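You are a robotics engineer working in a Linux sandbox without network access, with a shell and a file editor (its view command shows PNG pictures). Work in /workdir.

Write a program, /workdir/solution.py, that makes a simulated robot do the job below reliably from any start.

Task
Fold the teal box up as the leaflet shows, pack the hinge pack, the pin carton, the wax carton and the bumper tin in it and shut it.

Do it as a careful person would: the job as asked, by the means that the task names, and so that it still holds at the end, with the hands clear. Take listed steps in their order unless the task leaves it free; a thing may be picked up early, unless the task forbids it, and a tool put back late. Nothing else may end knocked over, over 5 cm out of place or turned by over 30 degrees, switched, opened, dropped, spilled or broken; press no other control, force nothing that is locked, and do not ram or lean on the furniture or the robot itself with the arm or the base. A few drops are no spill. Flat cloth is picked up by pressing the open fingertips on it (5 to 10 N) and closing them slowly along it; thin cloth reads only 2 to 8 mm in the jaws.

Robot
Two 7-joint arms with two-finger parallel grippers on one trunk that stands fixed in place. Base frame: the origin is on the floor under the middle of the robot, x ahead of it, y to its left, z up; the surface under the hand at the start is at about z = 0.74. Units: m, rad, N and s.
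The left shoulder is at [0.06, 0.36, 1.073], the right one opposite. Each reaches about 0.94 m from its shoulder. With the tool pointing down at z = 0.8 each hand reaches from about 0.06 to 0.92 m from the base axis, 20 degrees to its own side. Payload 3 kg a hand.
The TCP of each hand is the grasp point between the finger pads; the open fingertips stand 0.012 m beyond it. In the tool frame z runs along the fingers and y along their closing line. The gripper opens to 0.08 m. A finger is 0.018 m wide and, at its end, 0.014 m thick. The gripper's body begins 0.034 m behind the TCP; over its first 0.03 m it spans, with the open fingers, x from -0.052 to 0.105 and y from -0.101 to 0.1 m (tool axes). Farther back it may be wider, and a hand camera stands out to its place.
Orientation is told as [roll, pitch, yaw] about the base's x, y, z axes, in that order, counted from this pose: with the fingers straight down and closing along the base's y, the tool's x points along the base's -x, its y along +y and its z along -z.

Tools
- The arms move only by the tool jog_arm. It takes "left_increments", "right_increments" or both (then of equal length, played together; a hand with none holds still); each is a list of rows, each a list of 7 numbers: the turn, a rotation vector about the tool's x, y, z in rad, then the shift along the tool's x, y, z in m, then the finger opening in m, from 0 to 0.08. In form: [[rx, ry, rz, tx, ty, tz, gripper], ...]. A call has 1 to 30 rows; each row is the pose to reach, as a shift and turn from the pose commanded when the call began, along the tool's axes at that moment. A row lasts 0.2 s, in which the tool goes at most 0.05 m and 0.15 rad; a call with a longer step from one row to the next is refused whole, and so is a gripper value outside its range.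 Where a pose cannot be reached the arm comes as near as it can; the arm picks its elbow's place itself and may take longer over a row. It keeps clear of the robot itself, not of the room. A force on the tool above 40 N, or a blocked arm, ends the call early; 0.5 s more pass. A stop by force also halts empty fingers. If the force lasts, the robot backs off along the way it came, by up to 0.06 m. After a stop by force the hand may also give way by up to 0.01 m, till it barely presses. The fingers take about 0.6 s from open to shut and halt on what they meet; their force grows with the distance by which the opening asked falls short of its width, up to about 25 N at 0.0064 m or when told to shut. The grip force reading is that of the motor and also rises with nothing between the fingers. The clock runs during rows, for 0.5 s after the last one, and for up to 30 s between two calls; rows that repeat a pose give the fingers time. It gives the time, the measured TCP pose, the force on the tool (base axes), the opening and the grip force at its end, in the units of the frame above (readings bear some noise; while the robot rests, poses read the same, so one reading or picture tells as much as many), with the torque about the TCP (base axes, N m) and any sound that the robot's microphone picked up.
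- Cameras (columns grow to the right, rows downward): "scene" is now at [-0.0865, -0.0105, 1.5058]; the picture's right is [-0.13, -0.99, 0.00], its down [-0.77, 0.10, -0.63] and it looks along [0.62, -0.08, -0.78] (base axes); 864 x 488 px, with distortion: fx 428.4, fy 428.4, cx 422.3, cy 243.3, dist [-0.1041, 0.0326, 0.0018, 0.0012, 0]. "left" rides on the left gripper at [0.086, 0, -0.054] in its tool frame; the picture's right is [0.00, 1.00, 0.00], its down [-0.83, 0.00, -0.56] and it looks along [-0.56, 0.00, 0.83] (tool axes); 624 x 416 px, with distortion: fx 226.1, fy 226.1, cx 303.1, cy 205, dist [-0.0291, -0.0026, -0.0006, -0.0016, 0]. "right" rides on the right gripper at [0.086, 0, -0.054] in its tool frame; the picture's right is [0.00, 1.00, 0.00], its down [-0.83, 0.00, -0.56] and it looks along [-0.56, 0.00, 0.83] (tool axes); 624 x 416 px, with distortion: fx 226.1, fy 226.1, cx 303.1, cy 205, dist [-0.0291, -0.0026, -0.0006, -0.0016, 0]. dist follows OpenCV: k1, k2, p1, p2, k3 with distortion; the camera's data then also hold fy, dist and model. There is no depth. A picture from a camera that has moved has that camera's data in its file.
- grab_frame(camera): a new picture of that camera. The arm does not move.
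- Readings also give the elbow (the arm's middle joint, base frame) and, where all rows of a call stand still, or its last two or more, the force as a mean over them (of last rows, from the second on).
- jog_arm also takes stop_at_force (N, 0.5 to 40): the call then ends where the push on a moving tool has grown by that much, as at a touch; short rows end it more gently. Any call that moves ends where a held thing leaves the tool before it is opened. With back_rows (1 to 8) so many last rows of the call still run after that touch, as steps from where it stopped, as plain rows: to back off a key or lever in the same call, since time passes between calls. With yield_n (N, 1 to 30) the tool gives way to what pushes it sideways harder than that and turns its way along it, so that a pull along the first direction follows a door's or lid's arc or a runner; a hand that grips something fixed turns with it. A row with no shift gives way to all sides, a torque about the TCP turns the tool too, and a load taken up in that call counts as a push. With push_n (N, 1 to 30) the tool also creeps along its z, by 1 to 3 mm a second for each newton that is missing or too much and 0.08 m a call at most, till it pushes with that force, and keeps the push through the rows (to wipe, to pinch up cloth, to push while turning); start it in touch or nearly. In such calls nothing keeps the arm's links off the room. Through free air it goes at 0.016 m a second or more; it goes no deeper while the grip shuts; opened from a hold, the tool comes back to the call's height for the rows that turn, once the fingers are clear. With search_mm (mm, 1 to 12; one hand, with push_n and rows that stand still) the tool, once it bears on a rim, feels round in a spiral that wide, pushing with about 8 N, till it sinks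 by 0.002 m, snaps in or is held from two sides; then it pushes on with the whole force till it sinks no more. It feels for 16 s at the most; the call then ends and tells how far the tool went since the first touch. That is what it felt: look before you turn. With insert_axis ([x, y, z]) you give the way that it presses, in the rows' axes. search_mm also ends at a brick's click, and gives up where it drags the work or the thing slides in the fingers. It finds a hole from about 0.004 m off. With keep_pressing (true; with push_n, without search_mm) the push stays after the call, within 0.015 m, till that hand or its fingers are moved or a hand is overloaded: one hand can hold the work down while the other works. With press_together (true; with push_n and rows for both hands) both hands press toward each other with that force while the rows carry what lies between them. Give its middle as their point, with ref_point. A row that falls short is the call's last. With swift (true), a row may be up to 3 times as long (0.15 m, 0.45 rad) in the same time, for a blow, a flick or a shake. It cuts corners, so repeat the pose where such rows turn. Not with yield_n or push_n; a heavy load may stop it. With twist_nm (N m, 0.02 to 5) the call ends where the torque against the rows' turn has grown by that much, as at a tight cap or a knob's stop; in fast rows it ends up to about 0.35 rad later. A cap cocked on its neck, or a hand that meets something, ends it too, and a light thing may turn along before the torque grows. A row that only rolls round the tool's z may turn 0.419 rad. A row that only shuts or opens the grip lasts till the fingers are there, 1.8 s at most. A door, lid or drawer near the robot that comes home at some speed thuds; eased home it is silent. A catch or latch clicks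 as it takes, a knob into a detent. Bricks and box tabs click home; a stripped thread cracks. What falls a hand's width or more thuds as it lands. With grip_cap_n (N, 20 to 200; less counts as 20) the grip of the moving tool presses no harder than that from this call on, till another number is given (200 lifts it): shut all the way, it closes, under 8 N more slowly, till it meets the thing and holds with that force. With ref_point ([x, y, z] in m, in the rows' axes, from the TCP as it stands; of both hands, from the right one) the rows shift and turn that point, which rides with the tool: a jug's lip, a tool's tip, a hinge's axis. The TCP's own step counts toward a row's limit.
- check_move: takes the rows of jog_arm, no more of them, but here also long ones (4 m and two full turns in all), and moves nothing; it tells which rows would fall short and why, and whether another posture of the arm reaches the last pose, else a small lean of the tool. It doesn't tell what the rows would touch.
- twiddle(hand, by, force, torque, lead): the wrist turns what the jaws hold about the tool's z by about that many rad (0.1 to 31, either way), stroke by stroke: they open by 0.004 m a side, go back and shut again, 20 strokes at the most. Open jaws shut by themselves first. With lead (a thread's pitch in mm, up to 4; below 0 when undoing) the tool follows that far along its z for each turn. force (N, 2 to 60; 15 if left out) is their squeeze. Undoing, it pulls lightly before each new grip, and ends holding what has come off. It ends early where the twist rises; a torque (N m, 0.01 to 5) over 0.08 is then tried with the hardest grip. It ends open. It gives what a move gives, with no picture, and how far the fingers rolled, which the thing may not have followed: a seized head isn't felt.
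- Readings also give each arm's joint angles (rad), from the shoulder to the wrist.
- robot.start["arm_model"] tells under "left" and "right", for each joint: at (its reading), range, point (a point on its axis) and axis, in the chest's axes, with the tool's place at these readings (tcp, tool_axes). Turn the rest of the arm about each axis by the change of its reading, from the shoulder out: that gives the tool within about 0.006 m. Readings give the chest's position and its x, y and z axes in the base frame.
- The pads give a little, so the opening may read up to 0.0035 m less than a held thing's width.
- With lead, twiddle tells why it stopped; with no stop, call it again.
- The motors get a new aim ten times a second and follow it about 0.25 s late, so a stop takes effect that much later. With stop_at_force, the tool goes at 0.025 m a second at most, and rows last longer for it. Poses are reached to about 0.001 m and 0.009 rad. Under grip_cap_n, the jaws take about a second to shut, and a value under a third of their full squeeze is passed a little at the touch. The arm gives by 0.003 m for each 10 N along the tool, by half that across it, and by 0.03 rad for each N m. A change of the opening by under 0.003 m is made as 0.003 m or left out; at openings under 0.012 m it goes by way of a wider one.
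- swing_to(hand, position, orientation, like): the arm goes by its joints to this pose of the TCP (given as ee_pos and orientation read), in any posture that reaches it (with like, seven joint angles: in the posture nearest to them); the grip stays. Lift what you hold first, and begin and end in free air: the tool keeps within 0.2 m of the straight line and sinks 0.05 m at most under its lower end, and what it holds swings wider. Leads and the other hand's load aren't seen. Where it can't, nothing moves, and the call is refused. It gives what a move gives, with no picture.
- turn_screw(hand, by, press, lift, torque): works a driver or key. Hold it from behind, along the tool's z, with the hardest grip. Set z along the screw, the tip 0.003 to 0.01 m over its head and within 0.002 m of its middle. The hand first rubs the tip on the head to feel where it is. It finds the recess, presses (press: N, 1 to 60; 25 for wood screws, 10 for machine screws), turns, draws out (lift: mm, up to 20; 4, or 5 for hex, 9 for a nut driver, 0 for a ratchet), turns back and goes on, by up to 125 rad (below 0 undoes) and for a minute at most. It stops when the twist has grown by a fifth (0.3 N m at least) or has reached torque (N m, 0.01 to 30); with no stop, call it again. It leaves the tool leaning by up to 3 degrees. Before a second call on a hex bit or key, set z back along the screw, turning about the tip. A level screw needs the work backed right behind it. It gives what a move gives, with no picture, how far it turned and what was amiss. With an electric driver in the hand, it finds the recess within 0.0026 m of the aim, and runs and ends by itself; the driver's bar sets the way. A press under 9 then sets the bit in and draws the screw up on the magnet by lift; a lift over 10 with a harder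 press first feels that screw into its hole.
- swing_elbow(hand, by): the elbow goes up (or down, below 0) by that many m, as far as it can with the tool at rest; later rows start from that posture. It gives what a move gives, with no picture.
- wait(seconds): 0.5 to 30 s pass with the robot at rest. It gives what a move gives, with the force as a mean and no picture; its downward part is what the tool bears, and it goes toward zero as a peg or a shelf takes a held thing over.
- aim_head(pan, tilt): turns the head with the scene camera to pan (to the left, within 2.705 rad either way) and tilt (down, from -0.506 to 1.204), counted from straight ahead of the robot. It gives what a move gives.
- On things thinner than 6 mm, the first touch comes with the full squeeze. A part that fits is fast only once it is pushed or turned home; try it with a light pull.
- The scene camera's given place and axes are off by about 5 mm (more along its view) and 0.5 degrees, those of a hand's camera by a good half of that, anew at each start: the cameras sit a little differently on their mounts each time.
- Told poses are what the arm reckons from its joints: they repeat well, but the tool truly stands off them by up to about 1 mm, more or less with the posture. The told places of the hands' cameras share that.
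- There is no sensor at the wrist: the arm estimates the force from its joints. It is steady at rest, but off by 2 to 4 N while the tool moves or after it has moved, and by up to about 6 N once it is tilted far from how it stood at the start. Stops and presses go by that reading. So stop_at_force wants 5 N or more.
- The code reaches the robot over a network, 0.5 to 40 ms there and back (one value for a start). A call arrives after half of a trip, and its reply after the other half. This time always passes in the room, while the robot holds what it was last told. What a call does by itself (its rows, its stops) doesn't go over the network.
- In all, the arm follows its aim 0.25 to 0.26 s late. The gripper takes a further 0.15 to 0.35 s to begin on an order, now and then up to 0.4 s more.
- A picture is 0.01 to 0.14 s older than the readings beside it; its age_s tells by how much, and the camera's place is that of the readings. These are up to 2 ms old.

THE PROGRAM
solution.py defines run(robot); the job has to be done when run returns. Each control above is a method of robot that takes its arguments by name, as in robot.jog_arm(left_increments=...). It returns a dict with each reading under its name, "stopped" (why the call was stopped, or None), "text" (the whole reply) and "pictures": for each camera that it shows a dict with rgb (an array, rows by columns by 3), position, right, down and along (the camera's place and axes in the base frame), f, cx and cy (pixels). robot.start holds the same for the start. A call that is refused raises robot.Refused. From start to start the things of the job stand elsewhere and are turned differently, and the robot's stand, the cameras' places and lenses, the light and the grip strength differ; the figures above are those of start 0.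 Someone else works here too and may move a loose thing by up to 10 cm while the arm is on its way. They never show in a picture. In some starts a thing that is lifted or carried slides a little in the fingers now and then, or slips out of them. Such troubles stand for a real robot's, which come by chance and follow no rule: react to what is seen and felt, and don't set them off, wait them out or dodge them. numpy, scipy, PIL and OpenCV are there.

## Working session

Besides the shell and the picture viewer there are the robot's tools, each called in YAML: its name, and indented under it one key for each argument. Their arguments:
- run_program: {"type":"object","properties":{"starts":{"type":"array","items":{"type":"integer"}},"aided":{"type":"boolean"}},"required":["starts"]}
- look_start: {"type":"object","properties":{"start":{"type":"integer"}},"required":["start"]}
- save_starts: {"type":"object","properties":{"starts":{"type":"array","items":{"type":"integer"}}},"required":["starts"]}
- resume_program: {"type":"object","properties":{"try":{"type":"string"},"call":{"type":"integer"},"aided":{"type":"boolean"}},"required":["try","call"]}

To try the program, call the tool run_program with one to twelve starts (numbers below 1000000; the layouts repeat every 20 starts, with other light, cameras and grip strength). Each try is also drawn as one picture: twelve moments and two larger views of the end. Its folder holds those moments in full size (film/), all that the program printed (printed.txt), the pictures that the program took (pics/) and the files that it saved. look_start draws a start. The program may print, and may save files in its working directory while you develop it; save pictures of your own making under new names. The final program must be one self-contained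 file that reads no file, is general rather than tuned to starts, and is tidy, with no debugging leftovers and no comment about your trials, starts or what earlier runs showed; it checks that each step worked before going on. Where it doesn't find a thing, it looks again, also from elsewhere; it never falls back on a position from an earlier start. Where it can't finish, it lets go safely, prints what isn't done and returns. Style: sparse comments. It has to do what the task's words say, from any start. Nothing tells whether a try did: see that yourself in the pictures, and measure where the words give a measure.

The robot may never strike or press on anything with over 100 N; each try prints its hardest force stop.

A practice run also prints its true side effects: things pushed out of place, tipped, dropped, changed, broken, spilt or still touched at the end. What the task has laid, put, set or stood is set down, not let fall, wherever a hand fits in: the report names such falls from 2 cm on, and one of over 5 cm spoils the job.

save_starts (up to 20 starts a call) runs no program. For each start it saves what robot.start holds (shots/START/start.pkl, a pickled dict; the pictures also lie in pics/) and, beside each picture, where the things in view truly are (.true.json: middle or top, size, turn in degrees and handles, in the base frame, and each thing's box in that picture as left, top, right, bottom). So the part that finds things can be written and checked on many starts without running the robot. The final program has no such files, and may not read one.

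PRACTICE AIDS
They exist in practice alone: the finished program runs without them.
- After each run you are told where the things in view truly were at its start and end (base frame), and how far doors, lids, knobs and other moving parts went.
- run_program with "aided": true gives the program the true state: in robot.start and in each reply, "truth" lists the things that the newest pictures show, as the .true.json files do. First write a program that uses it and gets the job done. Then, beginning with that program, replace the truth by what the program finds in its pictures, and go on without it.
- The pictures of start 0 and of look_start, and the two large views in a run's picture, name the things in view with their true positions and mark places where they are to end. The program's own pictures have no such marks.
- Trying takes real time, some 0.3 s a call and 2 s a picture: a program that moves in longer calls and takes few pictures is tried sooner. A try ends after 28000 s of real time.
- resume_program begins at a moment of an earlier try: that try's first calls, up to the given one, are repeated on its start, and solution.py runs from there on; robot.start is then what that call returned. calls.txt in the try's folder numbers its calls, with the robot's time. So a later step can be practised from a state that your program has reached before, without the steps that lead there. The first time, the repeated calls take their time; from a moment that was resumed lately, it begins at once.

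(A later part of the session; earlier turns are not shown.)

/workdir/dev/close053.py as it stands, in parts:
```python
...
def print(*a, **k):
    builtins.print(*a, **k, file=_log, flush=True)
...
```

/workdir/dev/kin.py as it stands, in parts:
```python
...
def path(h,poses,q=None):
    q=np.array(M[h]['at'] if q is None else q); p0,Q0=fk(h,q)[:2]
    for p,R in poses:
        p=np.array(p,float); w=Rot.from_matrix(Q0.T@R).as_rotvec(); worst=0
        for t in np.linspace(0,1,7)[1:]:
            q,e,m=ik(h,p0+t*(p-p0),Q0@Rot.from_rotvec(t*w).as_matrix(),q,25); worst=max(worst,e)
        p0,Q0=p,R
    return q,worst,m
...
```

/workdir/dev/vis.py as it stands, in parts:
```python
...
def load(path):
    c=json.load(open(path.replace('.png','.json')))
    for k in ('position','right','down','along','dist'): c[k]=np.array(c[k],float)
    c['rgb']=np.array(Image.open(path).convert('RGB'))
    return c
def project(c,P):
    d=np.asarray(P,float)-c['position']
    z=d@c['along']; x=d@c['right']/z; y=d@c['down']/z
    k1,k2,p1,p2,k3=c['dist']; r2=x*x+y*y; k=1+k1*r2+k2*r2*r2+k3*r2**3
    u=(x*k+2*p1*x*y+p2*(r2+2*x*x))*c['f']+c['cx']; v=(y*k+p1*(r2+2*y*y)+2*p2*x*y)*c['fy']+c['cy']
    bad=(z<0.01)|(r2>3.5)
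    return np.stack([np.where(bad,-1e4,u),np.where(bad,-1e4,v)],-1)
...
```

```bash
cd /workdir; for r in 019 021 034 038 051 052 053; do echo "=== $r"; d=$(ls -d runs/${r}_*); awk '/^def run/{f=1} f' $d/solution.py; done; cat dev/vis.py; cat dev/sheet.py; cat /tmp/ov.py
```

```text
=== 019
def run(robot):
    g = Rig(robot); g.frame(); at = g.at
    robot.aim_head(pan=-0.4, tilt=0.9)
    drag(g)
    session(g)
    g.move(right=[at((0.05, -0.2, 0.2), rx(45)), at((0.05, -0.1, 0.15), Q, 0)])
    press(g, 0.19); locate(g)
    for s in (-1, 1):
        crease_side(g, s); locate(g)
    for s in (-1, 1):
        ear(g, s, -1)
    unpress(g); press(g, 0.28); locate(g)
    for s in (-1, 1):
        ear(g, s, 1)
    g.move(right=[at((0.05, -0.2, 0.15), I)])
    unpress(g)
    g.move(left=[at((0, 0.28, 0.25), L)]); locate(g)
=== 021
def run(robot):
    g = Rig(robot); g.moved = ['left']; locate(g); at = g.at
    g.cmd['left'] = (g.cmd['left'][0] - [0, 0, 0.0076], g.cmd['left'][1])
    unpress(g); g.cmd['left'] = g.pose('left')
    g.move(right=[at((0.05, -0.1, 0.1), Q, 0)])
    press(g, 0.19, 0.002); locate(g)
    for s in (-1, 1):
        ear(g, s, -1)
    unpress(g); press(g, 0.318, 0.002); locate(g)
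    for s in (-1, 1):
        ear(g, s, 1)
    g.move(right=[at((0.05, -0.2, 0.15), Q)])
    unpress(g)
    g.move(left=[at((0, 0.28, 0.25), L)]); locate(g)
=== 034
def run(robot):
    g = Rig(robot); g.moved = ['left']; locate(g); at = g.at
    g.move(right=[at((0.03, -0.3, 0.15), H, 0.04)])
    hold_side(g); angles(g, 'left', FW)
    front2(g)
=== 038
def run(robot):
    g = Rig(robot); g.moved = ['right']; g.grip['left'] = 0.04; g.grip['right'] = 0.0
    g.B = rz(0); g.o = np.array([0.475, -0.205, 0.74]); at = g.at
    g.T['teal box'] = dict(centre=[0.476, -0.204, 0.741], yaw=0, tilt=0)
    u = 0.03
    g.show('start')
    g.move(right=[(None, None, 0.0125)], hold=3); g.show('ajar'); angles(g, 'right', FW); g.peek()
    for z in (0.008, 0.005, 0.002):
        p, R, _ = at((u, -0.083, z), I); p[:2] = g.cmd['right'][0][:2]
        g.move(right=[(p, None, None)], step=0.002); g.show('down'); angles(g, 'right', FW)
    g.move(right=[(None, None, 0.0)], hold=3); g.show('shut'); angles(g, 'right', FW)
    g.move(right=[(None, None, 0.0125)], hold=3); g.show('ajar'); angles(g, 'right', FW)
    g.move(right=[(None, None, 0.016)], hold=3); g.show('ajar'); angles(g, 'right', FW)
    g.move(right=[(None, None, 0.03)], hold=3); g.show('open'); angles(g, 'right', FW)
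    p, R = g.cmd['right']
    g.move(right=[(p + [0, 0, 0.012], None, None)], step=0.003); g.show('up'); angles(g, 'right', FW)
    g.peek()
=== 051
def run(robot):
    g = Rig(robot); g.moved = ['right']; g.grip['left'] = 0.04; g.grip['right'] = 0.03
    g.B = rz(0); g.o = np.array([0.475, -0.204, 0.74]); at = g.at
    g.T['teal box'] = dict(centre=[0.476, -0.204, 0.741], yaw=0, tilt=0)
    tip = np.array([0.03, -0.083, 0.006])
    g.move(right=[at(tip - [0, 0, 0.002], I)], step=0.002)
    g.move(right=[(None, None, 0)], hold=3); g.show('grip')
    g.move(left=[at((0, 0.3, 0.38), L, 0.08)])
    g.move(right=[at(tip + [0, 0, 0.03], I), at(tip + [0, 0, 0.2], I)], step=0.02)
    air2(g, (-1, 0, 0), (-0.0922, 0.23, -0.008), (-0.05, 0.23, 0.25), tip, 40, 0, L)
    air2(g, (1, 0, 0), (0.0922, 0.23, -0.008), (0.02, 0.23, 0.25), tip, 55, 10, L)
    air2(g, (0, 1, 0), (0, 0.2986, -0.012), (0, 0.24, 0.33), tip, 40, 0, I, top=96, hold=0.5)
    g.move(left=[at((0, 0.33, 0.42), I)])
    g.move(right=[at(tip + [0, 0, 0.15], I), at(tip + [0, 0, 0.02], I)], step=0.02)
    g.move(right=[at(tip, I)], step=0.004); g.show('set')
    crease(g, (-1, 0, 0), (-0.0922, 0.22, 0), L, end=0.02)
    crease(g, (1, 0, 0), (0.0922, 0.22, 0), L, end=0.02)
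    g.move(left=[at((0, 0.3, 0.35), L, 0.08), at((0, 0.65, 0.38), I, 0.08)])
    e = np.array([0, 0.0865, 0.0015])
    def tray(t): return at(e + rx(-t) @ (tip - e) + [0, 0, 0.001 * min(1, t / 10)], rx(-t))
    g.move(right=[tray(t) for t in np.linspace(0, 93, 20)]); g.show('tipped'); g.r.wait(seconds=8); angles(g, 'right', LW)
    g.move(right=[tray(t) for t in np.linspace(93, 0, 20)]); angles(g, 'right', LW)
    g.move(right=[(None, None, 0.03)], hold=3)
    g.move(right=[at(tip + [0, 0, 0.2], I)]); locate(g)
    pack(g, 'hinge pack', 'right', (0.762, -0.076), -93)
    pack(g, 'bumper tin', 'right', (0.653, -0.069), 60)
    swing(g, 'right', (np.array(PARK['right']), R0, 0.08))
    pack(g, 'pin carton', 'left', (0.67, 0.16), -141)
    pack(g, 'wax carton', 'left', (0.761, 0.145), -106)
    swing(g, 'left', (np.array(PARK['left']), R0, 0.08))
    g.peek()
=== 052
def run(robot):
    g = Rig(robot); g.moved = ['right']; g.grip['left'] = 0.08; g.grip['right'] = 0.052
    g.B = rz(0); g.o = np.array([0.477, -0.204, 0.74]); at = g.at
    g.T['teal box'] = dict(centre=[0.476, -0.204, 0.741], yaw=0, tilt=0)
    pack(g, 'bumper tin', 'right', (0.653, -0.069), 149)
    swing(g, 'right', (np.array(PARK['right']), R0, 0.08))
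    pack(g, 'pin carton', 'left', (0.67, 0.16), -141)
    pack(g, 'wax carton', 'left', (0.761, 0.145), -106)
    swing(g, 'left', (np.array(PARK['left']), R0, 0.08))
    g.peek()
    p, R, _ = push_lid(g, 45, 0.15, 50, off=0.025)
    swing(g, 'left', (p + [0, 0, 0.12], R, 0.08))
    g.move(left=[(p, R, None), push_lid(g, 45, 0.15, 50)]); g.show('behind'); angles(g, 'left', LW); g.peek()
    for th in (60, 75, 90, 105, 120):
        if not g.move(left=[push_lid(g, t, 0.15, 50) for t in np.linspace(th - 15, th, 5)[1:]], step=0.015): return
        g.show(str(th)); angles(g, 'left', LW)
    g.peek()
=== 053
def run(robot):
    g = Rig(robot); g.moved = ['left']; g.grip['left'] = 0.08; g.grip['right'] = 0.08
    g.B = rz(0); g.o = np.array([0.477, -0.205, 0.74]); at = g.at
    g.T['teal box'] = dict(centre=[0.476, -0.204, 0.741], yaw=0, tilt=0)
    for th, s, lam in ((130, 0.135, 42), (140, 0.115, 33), (150, 0.095, 24), (156, 0.078, 20)):
        if not g.move(left=[push_lid(g, th, s, lam)], step=0.008): return
        g.show(str(th)); angles(g, 'left', LW)
    g.move(left=[saddle(g, 156, 26, 0.012), saddle(g, 156, 36, 0.008)], step=0.008, turn=0.06); g.show('saddle'); angles(g, 'left', LW)
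    g.move(left=[saddle(g, 156, 36)], step=0.004); g.show('saddle'); angles(g, 'left', LW)
    p, R, gr = push_flap(g, 156, 50, 0.028, off=0.03)
    swing(g, 'right', (p + [0, -0.08, 0.05], R, gr))
    g.move(right=[(p, R, gr), push_flap(g, 156, 50, 0.028)], step=0.02); g.show('at flap'); angles(g, 'right', LW); g.peek()
    for phi in (65, 80, 92, 104):
        if not g.move(right=[push_flap(g, 156, phi, 0.028)], step=0.004): return
        g.show('phi%d' % phi); angles(g, 'right', LW)
    for th, c in ((160, 0.027), (164, 0.024), (167, 0.019), (170, 0.013)):
        if not g.move(left=[saddle(g, th, 36 - (th - 156) * 0.85)], right=[push_flap(g, th, 102, c)], step=0.004): return
        g.show('th%d' % th); angles(g, 'right', LW)
    g.peek()
    p, R = g.cmd['right']
    g.move(right=[(p + [0, -0.01, 0.002], R, None)], step=0.003); angles(g, 'right', LW)
    g.move(right=[(p + [0, -0.1, 0.06], R, None)])
    for th in (174, 178, 181):
        if not g.move(left=[saddle(g, th, 36 - (th - 156) * 0.85)], step=0.003): return
        g.show('th%d' % th); angles(g, 'right', LW)
    g.r.wait(seconds=8)
    p, R = g.cmd['left']
    g.move(left=[(p + [0, 0.005, 0.01], R, None)], step=0.003); angles(g, 'right', LW)
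    g.move(left=[(p + [0, 0.05, 0.1], R, None)]); angles(g, 'right', LW)
    for k in range(3):
        g.r.wait(seconds=20); angles(g, 'right', LW)
    g.peek()
import json, numpy as np, cv2
from PIL import Image
def load(path):
    c=json.load(open(path.replace('.png','.json')))
    for k in ('position','right','down','along','dist'): c[k]=np.array(c[k],float)
    c['rgb']=np.array(Image.open(path).convert('RGB'))
    return c
def project(c,P):
    d=np.asarray(P,float)-c['position']
    z=d@c['along']; x=d@c['right']/z; y=d@c['down']/z
    k1,k2,p1,p2,k3=c['dist']; r2=x*x+y*y; k=1+k1*r2+k2*r2*r2+k3*r2**3
    u=(x*k+2*p1*x*y+p2*(r2+2*x*x))*c['f']+c['cx']; v=(y*k+p1*(r2+2*y*y)+2*p2*x*y)*c['fy']+c['cy']
    bad=(z<0.01)|(r2>3.5)
    return np.stack([np.where(bad,-1e4,u),np.where(bad,-1e4,v)],-1)
def rect(c,cx,cy,yaw,z,ur,vr,res):
    u=np.arange(ur[0],ur[1],res); v=np.arange(vr[0],vr[1],res)
    V,U=np.meshgrid(v,u)
    P=np.stack([cx+np.cos(yaw)*U-np.sin(yaw)*V,cy+np.sin(yaw)*U+np.cos(yaw)*V,np.full_like(U,z)],-1)
    m=project(c,P).astype(np.float32)
    return cv2.remap(c['rgb'],m[...,0],m[...,1],cv2.INTER_CUBIC)
import sys,glob,os
from PIL import Image, ImageDraw
run=sys.argv[1]
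run=sorted(glob.glob(f'/workdir/runs/{run}*'))[0]
sel=sys.argv[2] if len(sys.argv)>2 else ''
cols=int(sys.argv[3]) if len(sys.argv)>3 else 3
fs=sorted(glob.glob(run+'/pics/*.png'))
fs=[f for f in fs if not os.path.basename(f).startswith('000')]
if sel and sel!='all':
    if ':' in sel:
        a,b=sel.split(':'); fs=fs[int(a) if a else None:int(b) if b else None]
    else:
        fs=[f for f in fs if any(k in os.path.basename(f) for k in sel.split(','))]
w=min(1872//cols,936); h=w*2//3
W=Image.new('RGB',(w*cols,h*((len(fs)+cols-1)//cols)))
for i,f in enumerate(fs):
    im=Image.open(f).convert('RGB')
    if 'scene' in f: im=im.crop((222,110,642,390))
    else: im=im.rotate(180)
    im=im.resize((w,h),Image.LANCZOS).point(lambda x:int(255*(x/255)**0.7))
    ImageDraw.Draw(im).text((4,4),os.path.basename(f),fill=(255,0,0))
    W.paste(im,((i%cols)*w,(i//cols)*h))
W.save('/tmp/s.png'); print(len(fs))
import sys; sys.path.insert(0,'dev')
from vis import *
import json
ims=[]
for k in range(20):
    c=load(f'shots/{k}/pics/000_scene.png')
    T={}
    for cam in ('left','right','scene'):
        for t in json.load(open(f'shots/{k}/pics/000_{cam}.true.json'))['things']:
            T.setdefault(t['name'],t)
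            if t['name']=='leg socket': T['s%.2f'%t['centre'][1]]=t
    im=rect(c,0,0,0,0.74,(0.18,0.95),(-0.56,0.38),0.0025)[::-1,::-1].copy()
    cv2.putText(im,str(k),(3,18),0,0.7,(255,255,0),2)
    for y in (-0.5,-0.4,-0.3): cv2.line(im,(int((0.38-y)/0.0025),298),(int((0.38-y)/0.0025),308),(255,0,0),1)
    ims.append(im)
    b=T['teal box']; f=lambda n: (tuple(np.round(T[n]['centre'][:2],2).tolist()) if n in T else None)
    print(k,f('teal box'),b['yaw'],'|',*[f(n) for n in ('hinge pack','pin carton','wax carton','bumper tin')],'| leaf',f('leaflet'),T.get('leaflet',{}).get('yaw'),'| sock',[f(n) for n in T if n[0]=='s' and n[1] in '-0'][:1],[n for n in T if not n.startswith(('teal','hinge pack','pin c','wax','bumper','leaf','leg','s0','s-'))])
Image.fromarray(np.vstack([np.hstack(ims[i:i+5]) for i in range(0,20,5)])).save('/tmp/s.png')
```

View /workdir/start0/pics/000_scene.png

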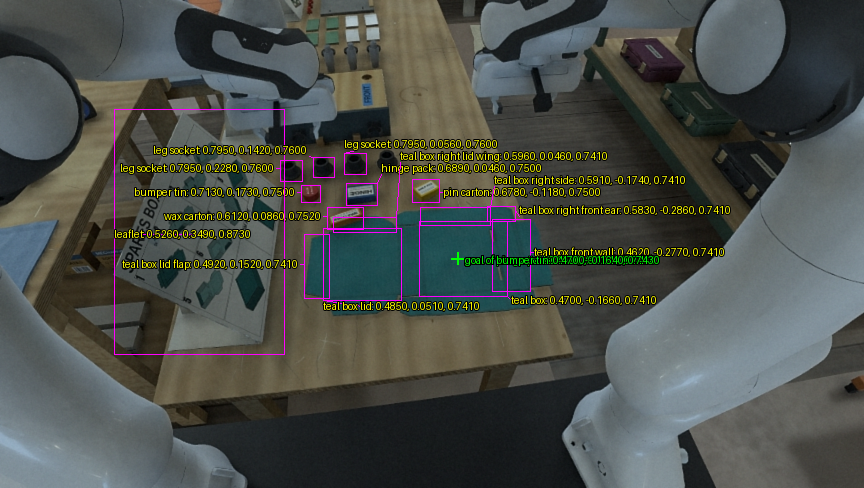

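```bash
cd /workdir; python /tmp/ov.py; cp /tmp/ov.py dev/ov.py; python -c "
import json
t=json.load(open('shots/0/pics/000_scene.true.json'))
for x in t['things']: print(x)
"; cat shots/0/pics/000_scene.json
```

```text
0 (0.47, -0.17) -4.0 | (0.69, 0.05) (0.68, -0.12) (0.61, 0.09) (0.71, 0.17) | leaf (0.53, 0.35) -2.0 | sock [(0.8, 0.14)] []
1 (0.49, -0.2) -7.0 | (0.67, -0.13) (0.75, 0.0) (0.78, 0.1) (0.65, -0.02) | leaf (0.51, 0.35) -3.0 | sock [] []
2 (0.52, -0.15) -34.0 | (0.75, -0.0) (0.7, -0.12) (0.64, 0.14) (0.74, 0.18) | leaf (0.54, 0.34) 0.0 | sock [] []
3 (0.51, -0.1) 38.0 | (0.77, -0.1) (0.71, 0.06) (0.69, 0.18) (0.79, 0.01) | leaf (0.62, 0.35) 0.0 | sock [] []
4 (0.51, -0.32) -13.0 | (0.61, -0.14) (0.71, -0.14) (0.71, 0.01) (0.67, 0.09) | leaf None None | sock [] ['shop rag']
5 (0.39, -0.19) -8.0 | (0.62, -0.12) (0.68, 0.12) (0.6, -0.03) (0.71, -0.07) | leaf (0.47, 0.31) 2.0 | sock [(0.8, 0.18)] []
6 (0.47, -0.13) -33.0 | (0.72, -0.19) (0.78, -0.05) (0.71, 0.02) (0.76, 0.15) | leaf (0.57, 0.3) -1.0 | sock [] []
7 (0.53, -0.15) 35.0 | (0.79, -0.14) (0.76, 0.09) (0.73, -0.05) (0.6, 0.12) | leaf (0.56, 0.3) 2.0 | sock [] []
8 (0.49, -0.05) 39.0 | (0.74, 0.18) (0.7, 0.02) (0.61, 0.15) (0.76, -0.06) | leaf (0.54, 0.35) -3.0 | sock [(0.84, 0.23)] []
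9 (0.4, -0.24) -29.0 | (0.64, -0.25) (0.59, -0.11) (0.69, -0.12) (0.72, 0.01) | leaf (0.53, 0.24) -1.0 | sock [] []
10 (0.37, -0.24) -7.0 | (0.62, -0.04) (0.69, 0.06) (0.66, -0.18) (0.58, 0.05) | leaf (0.52, 0.24) -3.0 | sock [] []
11 (0.43, -0.16) -25.0 | (0.7, 0.05) (0.68, -0.16) (0.75, -0.04) (0.69, 0.14) | leaf (0.55, 0.34) -5.0 | sock [] []
12 (0.43, -0.22) 2.0 | (0.7, -0.07) (0.71, -0.19) (0.61, 0.02) (0.71, 0.06) | leaf (0.52, 0.24) -4.0 | sock [] []
13 (0.37, -0.21) -4.0 | (0.64, -0.14) (0.6, -0.0) (0.71, 0.02) (0.68, 0.11) | leaf (0.47, 0.26) -1.0 | sock [] []
14 (0.48, -0.14) -10.0 | (0.76, -0.09) (0.7, 0.02) (0.76, 0.12) (0.79, -0.0) | leaf (0.58, 0.35) 0.0 | sock [] []
15 (0.45, -0.24) -25.0 | (0.75, -0.24) (0.63, -0.3) (0.75, -0.07) (0.65, -0.14) | leaf (0.51, 0.21) 1.0 | sock [] []
16 (0.46, -0.17) 21.0 | (0.65, -0.01) (0.67, -0.09) (0.76, 0.08) (0.64, 0.17) | leaf (0.52, 0.35) 0.0 | sock [(0.84, 0.23)] []
17 (0.54, -0.23) 7.0 | (0.71, -0.18) (0.75, 0.04) (0.75, -0.06) (0.63, 0.09) | leaf (0.5, 0.26) -1.0 | sock [] []
18 (0.49, -0.17) -3.0 | (0.65, 0.01) (0.71, 0.2) (0.74, 0.09) (0.73, -0.05) | leaf (0.55, 0.35) 0.0 | sock [] []
19 (0.46, -0.13) 2.0 | (0.76, -0.08) (0.67, 0.16) (0.76, 0.14) (0.65, -0.07) | leaf (0.5, 0.35) 2.0 | sock [] []
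{'name': 'teal box', 'centre': [0.47, -0.166, 0.741], 'size': [0.193, 0.173, 0.003], 'yaw': -4.0, 'tilt': 0, 'foot_top_z': [0.74, 0.743], 'box': [419, 221, 507, 296]}
{'name': 'hinge pack', 'centre': [0.689, 0.046, 0.75], 'size': [0.072, 0.046, 0.021], 'yaw': 92.0, 'tilt': 0, 'foot_top_z': [0.74, 0.761], 'box': [346, 183, 377, 205]}
{'name': 'teal box inside', 'top': [0.47, -0.164, 0.743], 'size': [0.166, 0.136], 'yaw': -4.0}
{'name': 'pin carton', 'centre': [0.678, -0.118, 0.75], 'size': [0.056, 0.038, 0.02], 'yaw': -62.0, 'tilt': 0, 'foot_top_z': [0.74, 0.76], 'box': [412, 179, 439, 202]}
{'name': 'wax carton', 'centre': [0.612, 0.086, 0.752], 'size': [0.078, 0.028, 0.018], 'yaw': 106.0, 'tilt': 0, 'foot_top_z': [0.743, 0.761], 'box': [327, 207, 363, 229]}
{'name': 'bumper tin', 'centre': [0.713, 0.173, 0.75], 'size': [0.044, 0.044, 0.02], 'yaw': 8.0, 'tilt': 0, 'foot_top_z': [0.74, 0.76], 'box': [301, 185, 320, 202]}
{'name': 'leaflet', 'centre': [0.526, 0.349, 0.873], 'size': [0.42, 0.193, 0.265], 'yaw': -2.0, 'tilt': 0, 'foot_top_z': [0.74, 1.005], 'box': [114, 109, 284, 354]}
{'name': 'teal box right lid wing', 'centre': [0.596, 0.046, 0.741], 'handles': [[0.611, 0.057, 0.741]], 'moves': 'turns', 'axis': [-0.07, -1.0, 0.0], 'pivot': [0.577, 0.045, 0.741], 'now': -0.0, 'shut_open': [90.0, 0.0], 'box': [333, 217, 396, 232]}
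{'name': 'teal box lid flap', 'centre': [0.492, 0.152, 0.741], 'handles': [[0.493, 0.165, 0.741]], 'moves': 'turns', 'axis': [1.0, -0.07, 0.0], 'pivot': [0.491, 0.132, 0.741], 'now': 0.0, 'shut_open': [90.0, 0.0], 'box': [304, 234, 329, 298]}
{'name': 'leg socket', 'centre': [0.795, 0.142, 0.76], 'size': [0.056, 0.056, 0.041], 'yaw': 0.0, 'tilt': 0, 'foot_top_z': [0.74, 0.781], 'box': [313, 157, 334, 177]}
{'name': 'teal box right front ear', 'centre': [0.583, -0.286, 0.741], 'handles': [[0.577, -0.309, 0.741]], 'moves': 'turns', 'axis': [-1.0, 0.07, 0.0], 'pivot': [0.586, -0.257, 0.741], 'now': 0.0, 'shut_open': [90.0, 0.0], 'box': [487, 206, 515, 221]}
{'name': 'leg socket', 'centre': [0.795, 0.228, 0.76], 'size': [0.056, 0.056, 0.041], 'yaw': 0.0, 'tilt': 0, 'foot_top_z': [0.74, 0.781], 'box': [280, 160, 302, 181]}
{'name': 'leg socket', 'centre': [0.795, 0.056, 0.76], 'size': [0.056, 0.056, 0.041], 'yaw': 0.0, 'tilt': 0, 'foot_top_z': [0.74, 0.781], 'box': [344, 153, 366, 174]}
{'name': 'teal box lid', 'centre': [0.485, 0.051, 0.741], 'moves': 'turns', 'axis': [1.0, -0.07, 0.0], 'pivot': [0.479, -0.031, 0.741], 'now': 0.0, 'shut_open': [90.0, 0.0], 'box': [323, 228, 401, 300]}
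{'name': 'teal box right side', 'centre': [0.591, -0.174, 0.741], 'moves': 'turns', 'axis': [-0.07, -1.0, 0.0], 'pivot': [0.566, -0.173, 0.741], 'now': 0.0, 'shut_open': [90.0, 0.0], 'box': [420, 207, 490, 225]}
{'name': 'teal box front wall', 'centre': [0.462, -0.277, 0.741], 'moves': 'turns', 'axis': [-1.0, 0.07, 0.0], 'pivot': [0.464, -0.252, 0.741], 'now': -0.0, 'shut_open': [90.0, 0.0], 'box': [492, 219, 530, 291]}
{"position": [-0.0865, -0.0105, 1.5058], "right": [-0.1345, -0.9909, 0.0], "down": [-0.7714, 0.1047, -0.6277], "along": [0.622, -0.0844, -0.7785], "f": 428.4, "cx": 422.3, "cy": 243.3, "fy": 428.4, "dist": [-0.1041, 0.0326, 0.0018, 0.0012, 0], "model": "radial", "age_s": 0.034}
```

View /tmp/s.png

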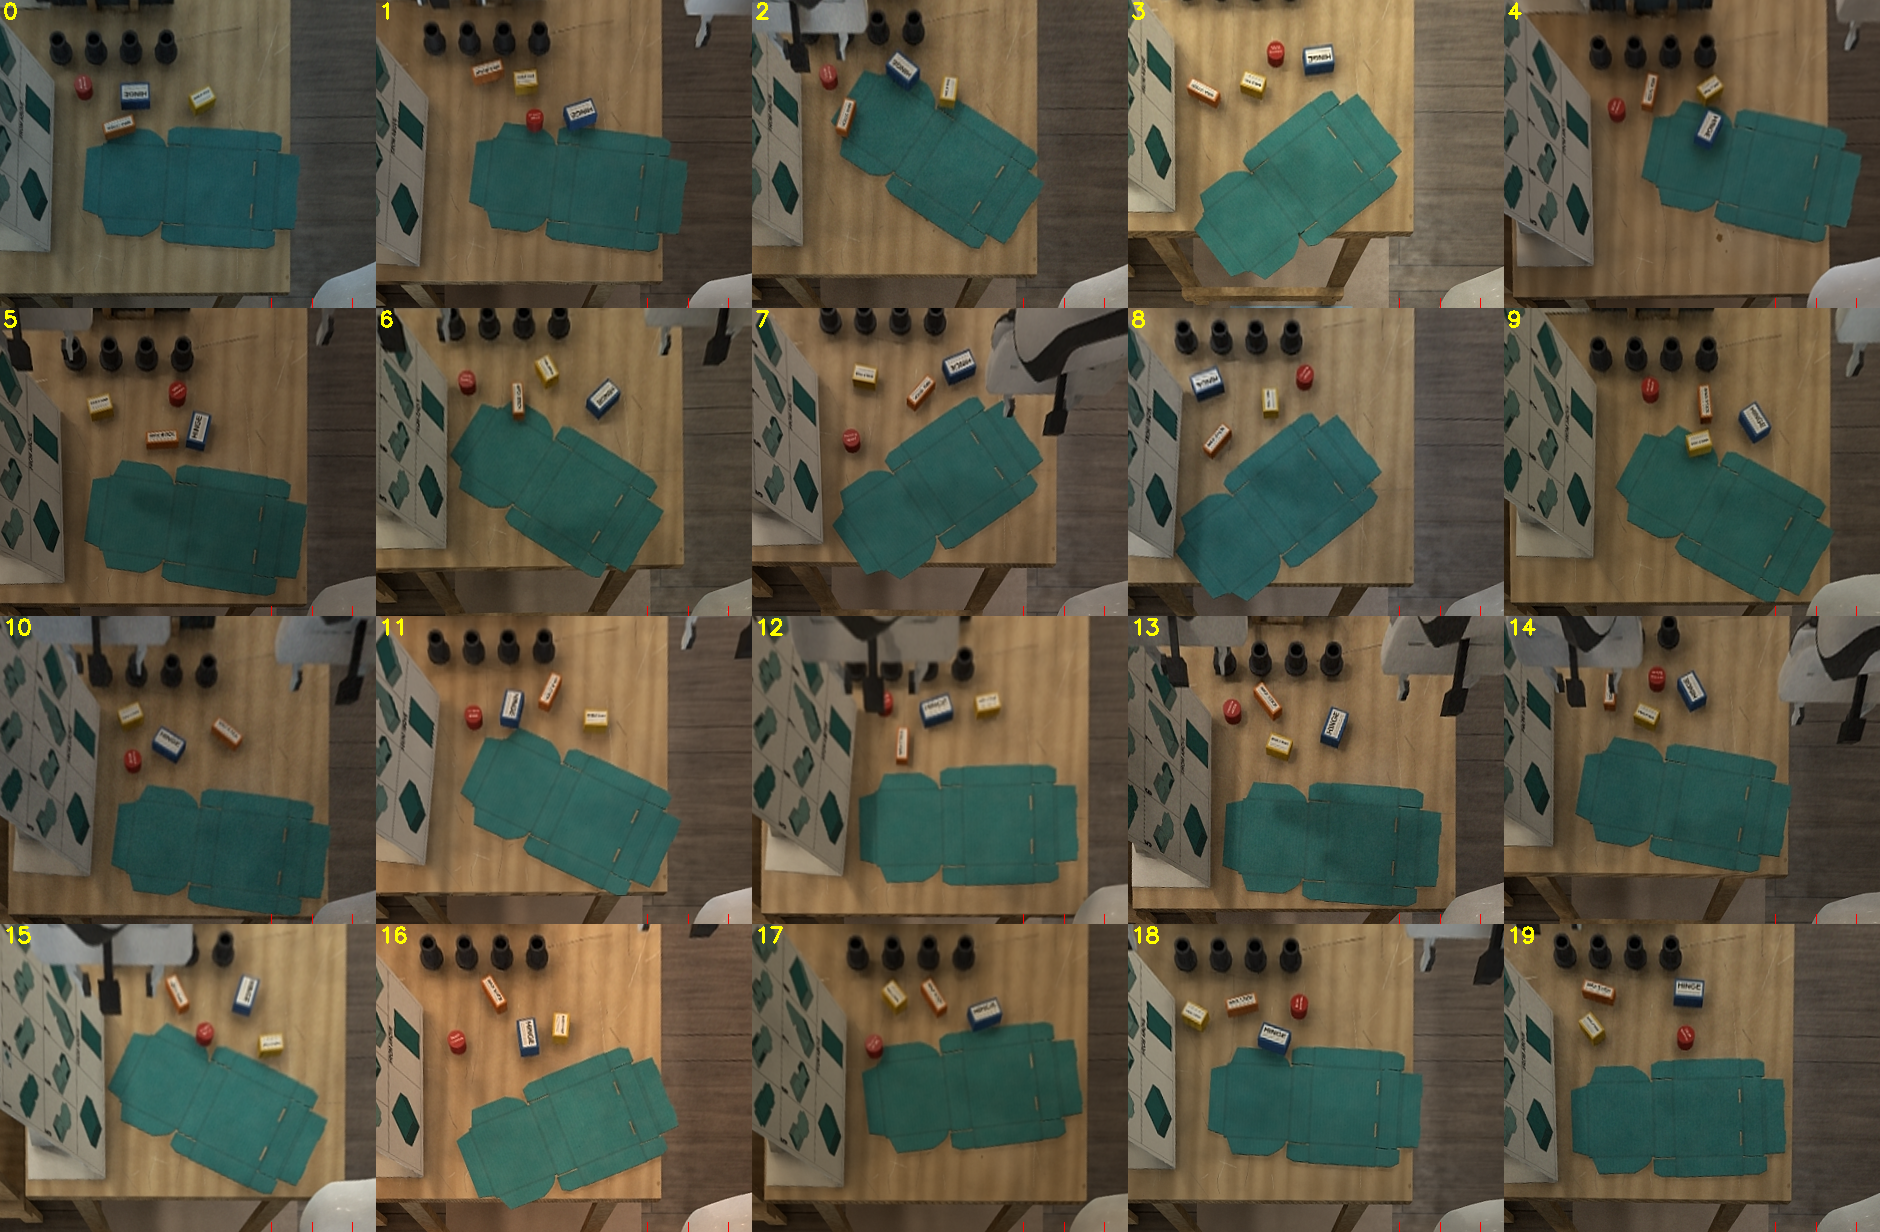

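```bash
cd /workdir; cat > /tmp/col.py <<'E'
import sys; sys.path.insert(0,'dev')
from vis import *
import json,pickle
def things(k):
    T={}
    for cam in ('left','right','scene'):
        for t in json.load(open(f'shots/{k}/pics/000_{cam}.true.json'))['things']: T.setdefault(t['name'],t)
    return T
def samp(c,t,uv,z):
    a=np.radians(t['yaw']); R=np.array([[np.cos(a),-np.sin(a)],[np.sin(a),np.cos(a)]])
    P=np.c_[uv@R.T+t['centre'][:2],np.full(len(uv),z)]
    m=project(c,P).round().astype(int); h,w=c['rgb'].shape[:2]
    ok=(m[:,0]>=0)&(m[:,0]<w)&(m[:,1]>=0)&(m[:,1]<h)
    return c['rgb'][m[ok,1],m[ok,0]].astype(float)
rng=np.random.default_rng(0)
for k in range(0,40,2):
    T=things(k); o=f'{k:2d}'
    for cam in ('scene','left','right'):
        c=load(f'shots/{k}/pics/000_{cam}.png')
        s=samp(c,T['teal box'],rng.uniform([-.08,-.07],[.08,.28],(500,2)),0.743)
        tb=samp(c,dict(yaw=0,centre=[0.72,-0.05]),rng.uniform([-.08,-.2],[.08,.2],(500,2)),0.74)
        if len(s)<20 or len(tb)<20: o+=' | -'; continue
        f=lambda s:(np.log((s[:,1]+4)/(s[:,0]+4)),np.log((s[:,2]+4)/(s[:,1]+4)))
        a,b=f(s);ta,tb_=f(tb)
        o+=f' | {np.median(s,0).astype(int)} {np.median(tb,0).astype(int)} a={np.median(a):.2f} ta={np.median(ta):.2f} b={np.median(b):.2f} tb={np.median(tb_):.2f}'
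    print(o)
s=pickle.load(open('shots/0/start.pkl','rb')); print(s.keys()); print({k:(v if k!='rgb' else v.shape) for k,v in s['pictures']['left'].items()})
E
python /tmp/col.py
```

```text
 0 | [31 76 79] [93 86 66] a=0.83 ta=-0.07 b=0.04 tb=-0.25 | [34 71 67] [103  82  57] a=0.68 ta=-0.21 b=-0.07 tb=-0.34 | [36 76 72] [106  85  59] a=0.69 ta=-0.20 b=-0.06 tb=-0.34
 2 | [42 87 81] [94 88 75] a=0.67 ta=-0.05 b=-0.06 tb=-0.17 | [38 77 71] [86 78 68] a=0.67 ta=-0.07 b=-0.08 tb=-0.12 | [42 87 79] [92 86 71] a=0.67 ta=-0.07 b=-0.10 tb=-0.24
 4 | [39 80 76] [89 71 49] a=0.66 ta=-0.25 b=-0.05 tb=-0.37 | [101  88  74] [101  88  73] a=-0.13 ta=-0.14 b=-0.17 tb=-0.18 | [47 96 92] [112  89  63] a=0.66 ta=-0.23 b=-0.04 tb=-0.34
 6 | [41 83 74] [115  94  66] a=0.66 ta=-0.19 b=-0.11 tb=-0.37 | [46 91 81] [127 102  73] a=0.64 ta=-0.20 b=-0.11 tb=-0.36 | [44 88 79] [121  97  69] a=0.64 ta=-0.21 b=-0.10 tb=-0.36
 8 | [41 86 84] [135 114  87] a=0.69 ta=-0.16 b=-0.01 tb=-0.28 | [23 53 52] [94 77 58] a=0.74 ta=-0.18 b=-0.03 tb=-0.29 | [48 94 91] [156 126  94] a=0.64 ta=-0.20 b=-0.03 tb=-0.30
10 | [33 70 67] [93 74 50] a=0.68 ta=-0.22 b=-0.04 tb=-0.35 | [33 71 69] [96 78 54] a=0.69 ta=-0.20 b=-0.03 tb=-0.32 | [28 63 60] [86 68 46] a=0.72 ta=-0.21 b=-0.05 tb=-0.35
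12 | [49 93 83] [117  94  64] a=0.60 ta=-0.23 b=-0.11 tb=-0.36 | [36 75 69] [95 76 53] a=0.67 ta=-0.20 b=-0.07 tb=-0.34 | [48 94 87] [125 101  72] a=0.63 ta=-0.20 b=-0.07 tb=-0.32
14 | [38 77 72] [111  90  63] a=0.67 ta=-0.20 b=-0.07 tb=-0.35 | [38 77 72] [117  94  67] a=0.66 ta=-0.21 b=-0.06 tb=-0.33 | [44 83 75] [138 105  72] a=0.58 ta=-0.27 b=-0.09 tb=-0.36
16 | [ 62 109  95] [173 127  81] a=0.54 ta=-0.30 b=-0.13 tb=-0.43 | [49 96 88] [148 112  74] a=0.62 ta=-0.26 b=-0.08 tb=-0.39 | [46 91 83] [136 108  71] a=0.65 ta=-0.22 b=-0.09 tb=-0.39
18 | [42 87 80] [128 104  73] a=0.67 ta=-0.19 b=-0.07 tb=-0.35 | [42 83 76] [134 106  74] a=0.64 ta=-0.23 b=-0.08 tb=-0.35 | [42 84 76] [129 102  70] a=0.65 ta=-0.22 b=-0.09 tb=-0.37
20 | [41 80 70] [125  96  63] a=0.62 ta=-0.24 b=-0.13 tb=-0.41 | [33 65 56] [107  81  52] a=0.61 ta=-0.27 b=-0.14 tb=-0.42 | [42 81 72] [128  98  66] a=0.62 ta=-0.24 b=-0.12 tb=-0.39
22 | [46 91 82] [50 90 77] a=0.64 ta=0.50 b=-0.09 tb=-0.11 | [49 97 90] [115 103  89] a=0.64 ta=-0.05 b=-0.07 tb=-0.13 | [39 84 79] [44 86 76] a=0.70 ta=0.25 b=-0.06 tb=-0.08
24 | [44 88 83] [114  95  69] a=0.66 ta=-0.19 b=-0.07 tb=-0.34 | [47 94 88] [126 102  73] a=0.64 ta=-0.20 b=-0.07 tb=-0.34 | [39 82 78] [103  89  69] a=0.69 ta=-0.17 b=-0.05 tb=-0.31
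26 | [41 83 74] [112  89  63] a=0.66 ta=-0.21 b=-0.10 tb=-0.38 | [40 83 74] [109  87  64] a=0.67 ta=-0.20 b=-0.11 tb=-0.38 | [37 74 65] [103  80  56] a=0.64 ta=-0.24 b=-0.12 tb=-0.40
28 | [43 83 73] [133 102  67] a=0.63 ta=-0.25 b=-0.13 tb=-0.44 | [39 80 72] [130 101  68] a=0.67 ta=-0.23 b=-0.10 tb=-0.41 | [46 92 83] [139 109  74] a=0.66 ta=-0.22 b=-0.10 tb=-0.41
30 | [36 73 73] [106  83  61] a=0.66 ta=-0.23 b=-0.01 tb=-0.29 | [ 51 100  93] [139 106  73] a=0.61 ta=-0.25 b=-0.07 tb=-0.34 | [ 57 116 110] [155 124  88] a=0.66 ta=-0.20 b=-0.04 tb=-0.32
32 | [44 90 84] [120 100  71] a=0.68 ta=-0.16 b=-0.08 tb=-0.33 | [ 50 102  97] [138 114  82] a=0.68 ta=-0.16 b=-0.05 tb=-0.31 | [44 94 87] [117 101  72] a=0.71 ta=-0.13 b=-0.07 tb=-0.32
34 | [51 95 87] [155 121  83] a=0.60 ta=-0.24 b=-0.10 tb=-0.36 | [53 99 92] [159 123  87] a=0.60 ta=-0.24 b=-0.07 tb=-0.34 | [51 93 89] [156 119  86] a=0.57 ta=-0.25 b=-0.05 tb=-0.32
36 | [36 72 64] [120  95  64] a=0.64 ta=-0.22 b=-0.11 tb=-0.39 | [33 68 61] [116  93  62] a=0.68 ta=-0.20 b=-0.10 tb=-0.39 | [40 79 70] [137 108  72] a=0.65 ta=-0.23 b=-0.12 tb=-0.39
38 | [39 78 71] [115  89  62] a=0.64 ta=-0.24 b=-0.09 tb=-0.38 | [33 72 67] [102  82  58] a=0.72 ta=-0.18 b=-0.07 tb=-0.37 | [34 74 68] [111  91  62] a=0.71 ta=-0.19 b=-0.07 tb=-0.36
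dict_keys(['stopped', 'text', 'clock', 'left_ee_pos', 'left_orientation', 'left_force', 'left_ft_torque', 'left_grip_width', 'left_finger_force', 'left_joint angles', 'left_elbow', 'right_ee_pos', 'right_orientation', 'right_force', 'right_ft_torque', 'right_grip_width', 'right_finger_force', 'right_joint angles', 'right_elbow', 'chest position', 'chest axes', 'head pan, tilt', 'pictures', 'arm_model'])
{'position': array([0.5458, 0.162 , 1.0449]), 'right': array([-1.6e-03,  1.0e+00,  5.0e-04]), 'down': array([0.8271, 0.001 , 0.5621]), 'along': array([ 0.5621,  0.0013, -0.8271]), 'f': 226.1, 'cx': 303.1, 'cy': 205.0, 'fy': 226.1, 'dist': array([-0.0291, -0.0026, -0.0006, -0.0016,  0.    ]), 'model': 'radial', 'age_s': 0.039, 'rgb': (416, 624, 3)}
```

```bash
cd /workdir; ls runs/021*/pics runs/051*/pics | tr '\n' ' '; python - <<'E'
from PIL import Image
ims=[Image.open(f'/workdir/shots/{k}/pics/000_{c}.png').convert('RGB') for k,c in ((2,'left'),(9,'right'),(23,'left'),(30,'right'),(17,'left'),(36,'right'))]
W=Image.new('RGB',(624*3,416*2))
for i,im in enumerate(ims): W.paste(im,(i%3*624,i//3*416))
W.save('/tmp/s.png')
E
```

```text
runs/021_start19/pics: 081_scene.json 081_scene.png 082_scene.json 082_scene.png 088_scene.json 088_scene.png 095_scene.json 095_scene.png 104_scene.json 104_scene.png 112_scene.json 112_scene.png 118_scene.json 118_scene.png 126_scene.json 126_scene.png 133_scene.json 133_scene.png  runs/051_start19/pics: 213_scene.json 213_scene.png 220_left.json 220_left.png 224_left.json 224_left.png 227_left.json 227_left.png 228_scene.json 228_scene.png 231_left.json 231_left.png 234_left.json 234_left.png 237_left.json 237_left.png 241_left.json 241_left.png 242_scene.json 242_scene.png 245_left.json 245_left.png 248_left.json 248_left.png 251_left.json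 251_left.png 255_left.json 255_left.png 256_scene.json 256_scene.png 259_left.json 259_left.png 265_left.json 265_left.png 268_left.json 268_left.png 270_left.json 270_left.png 272_left.json 272_left.png 274_left.json 274_left.png 277_left.json 277_left.png 279_left.json 279_left.png 283_left.json 283_left.png 285_left.json 285_left.png 287_left.json 287_left.png 289_left.json 289_left.png 291_left.json 291_left.png 294_left.json 294_left.png 296_left.json 296_left.png 301_right.json 301_right.png 303_right.json 303_right.png 306_scene.json 306_scene.png 318_right.json 318_right.png 331_right.json 331_right.png 346_left.json 346_left.png 359_left.json 359_left.png 362_scene.json 362_scene.png 
```

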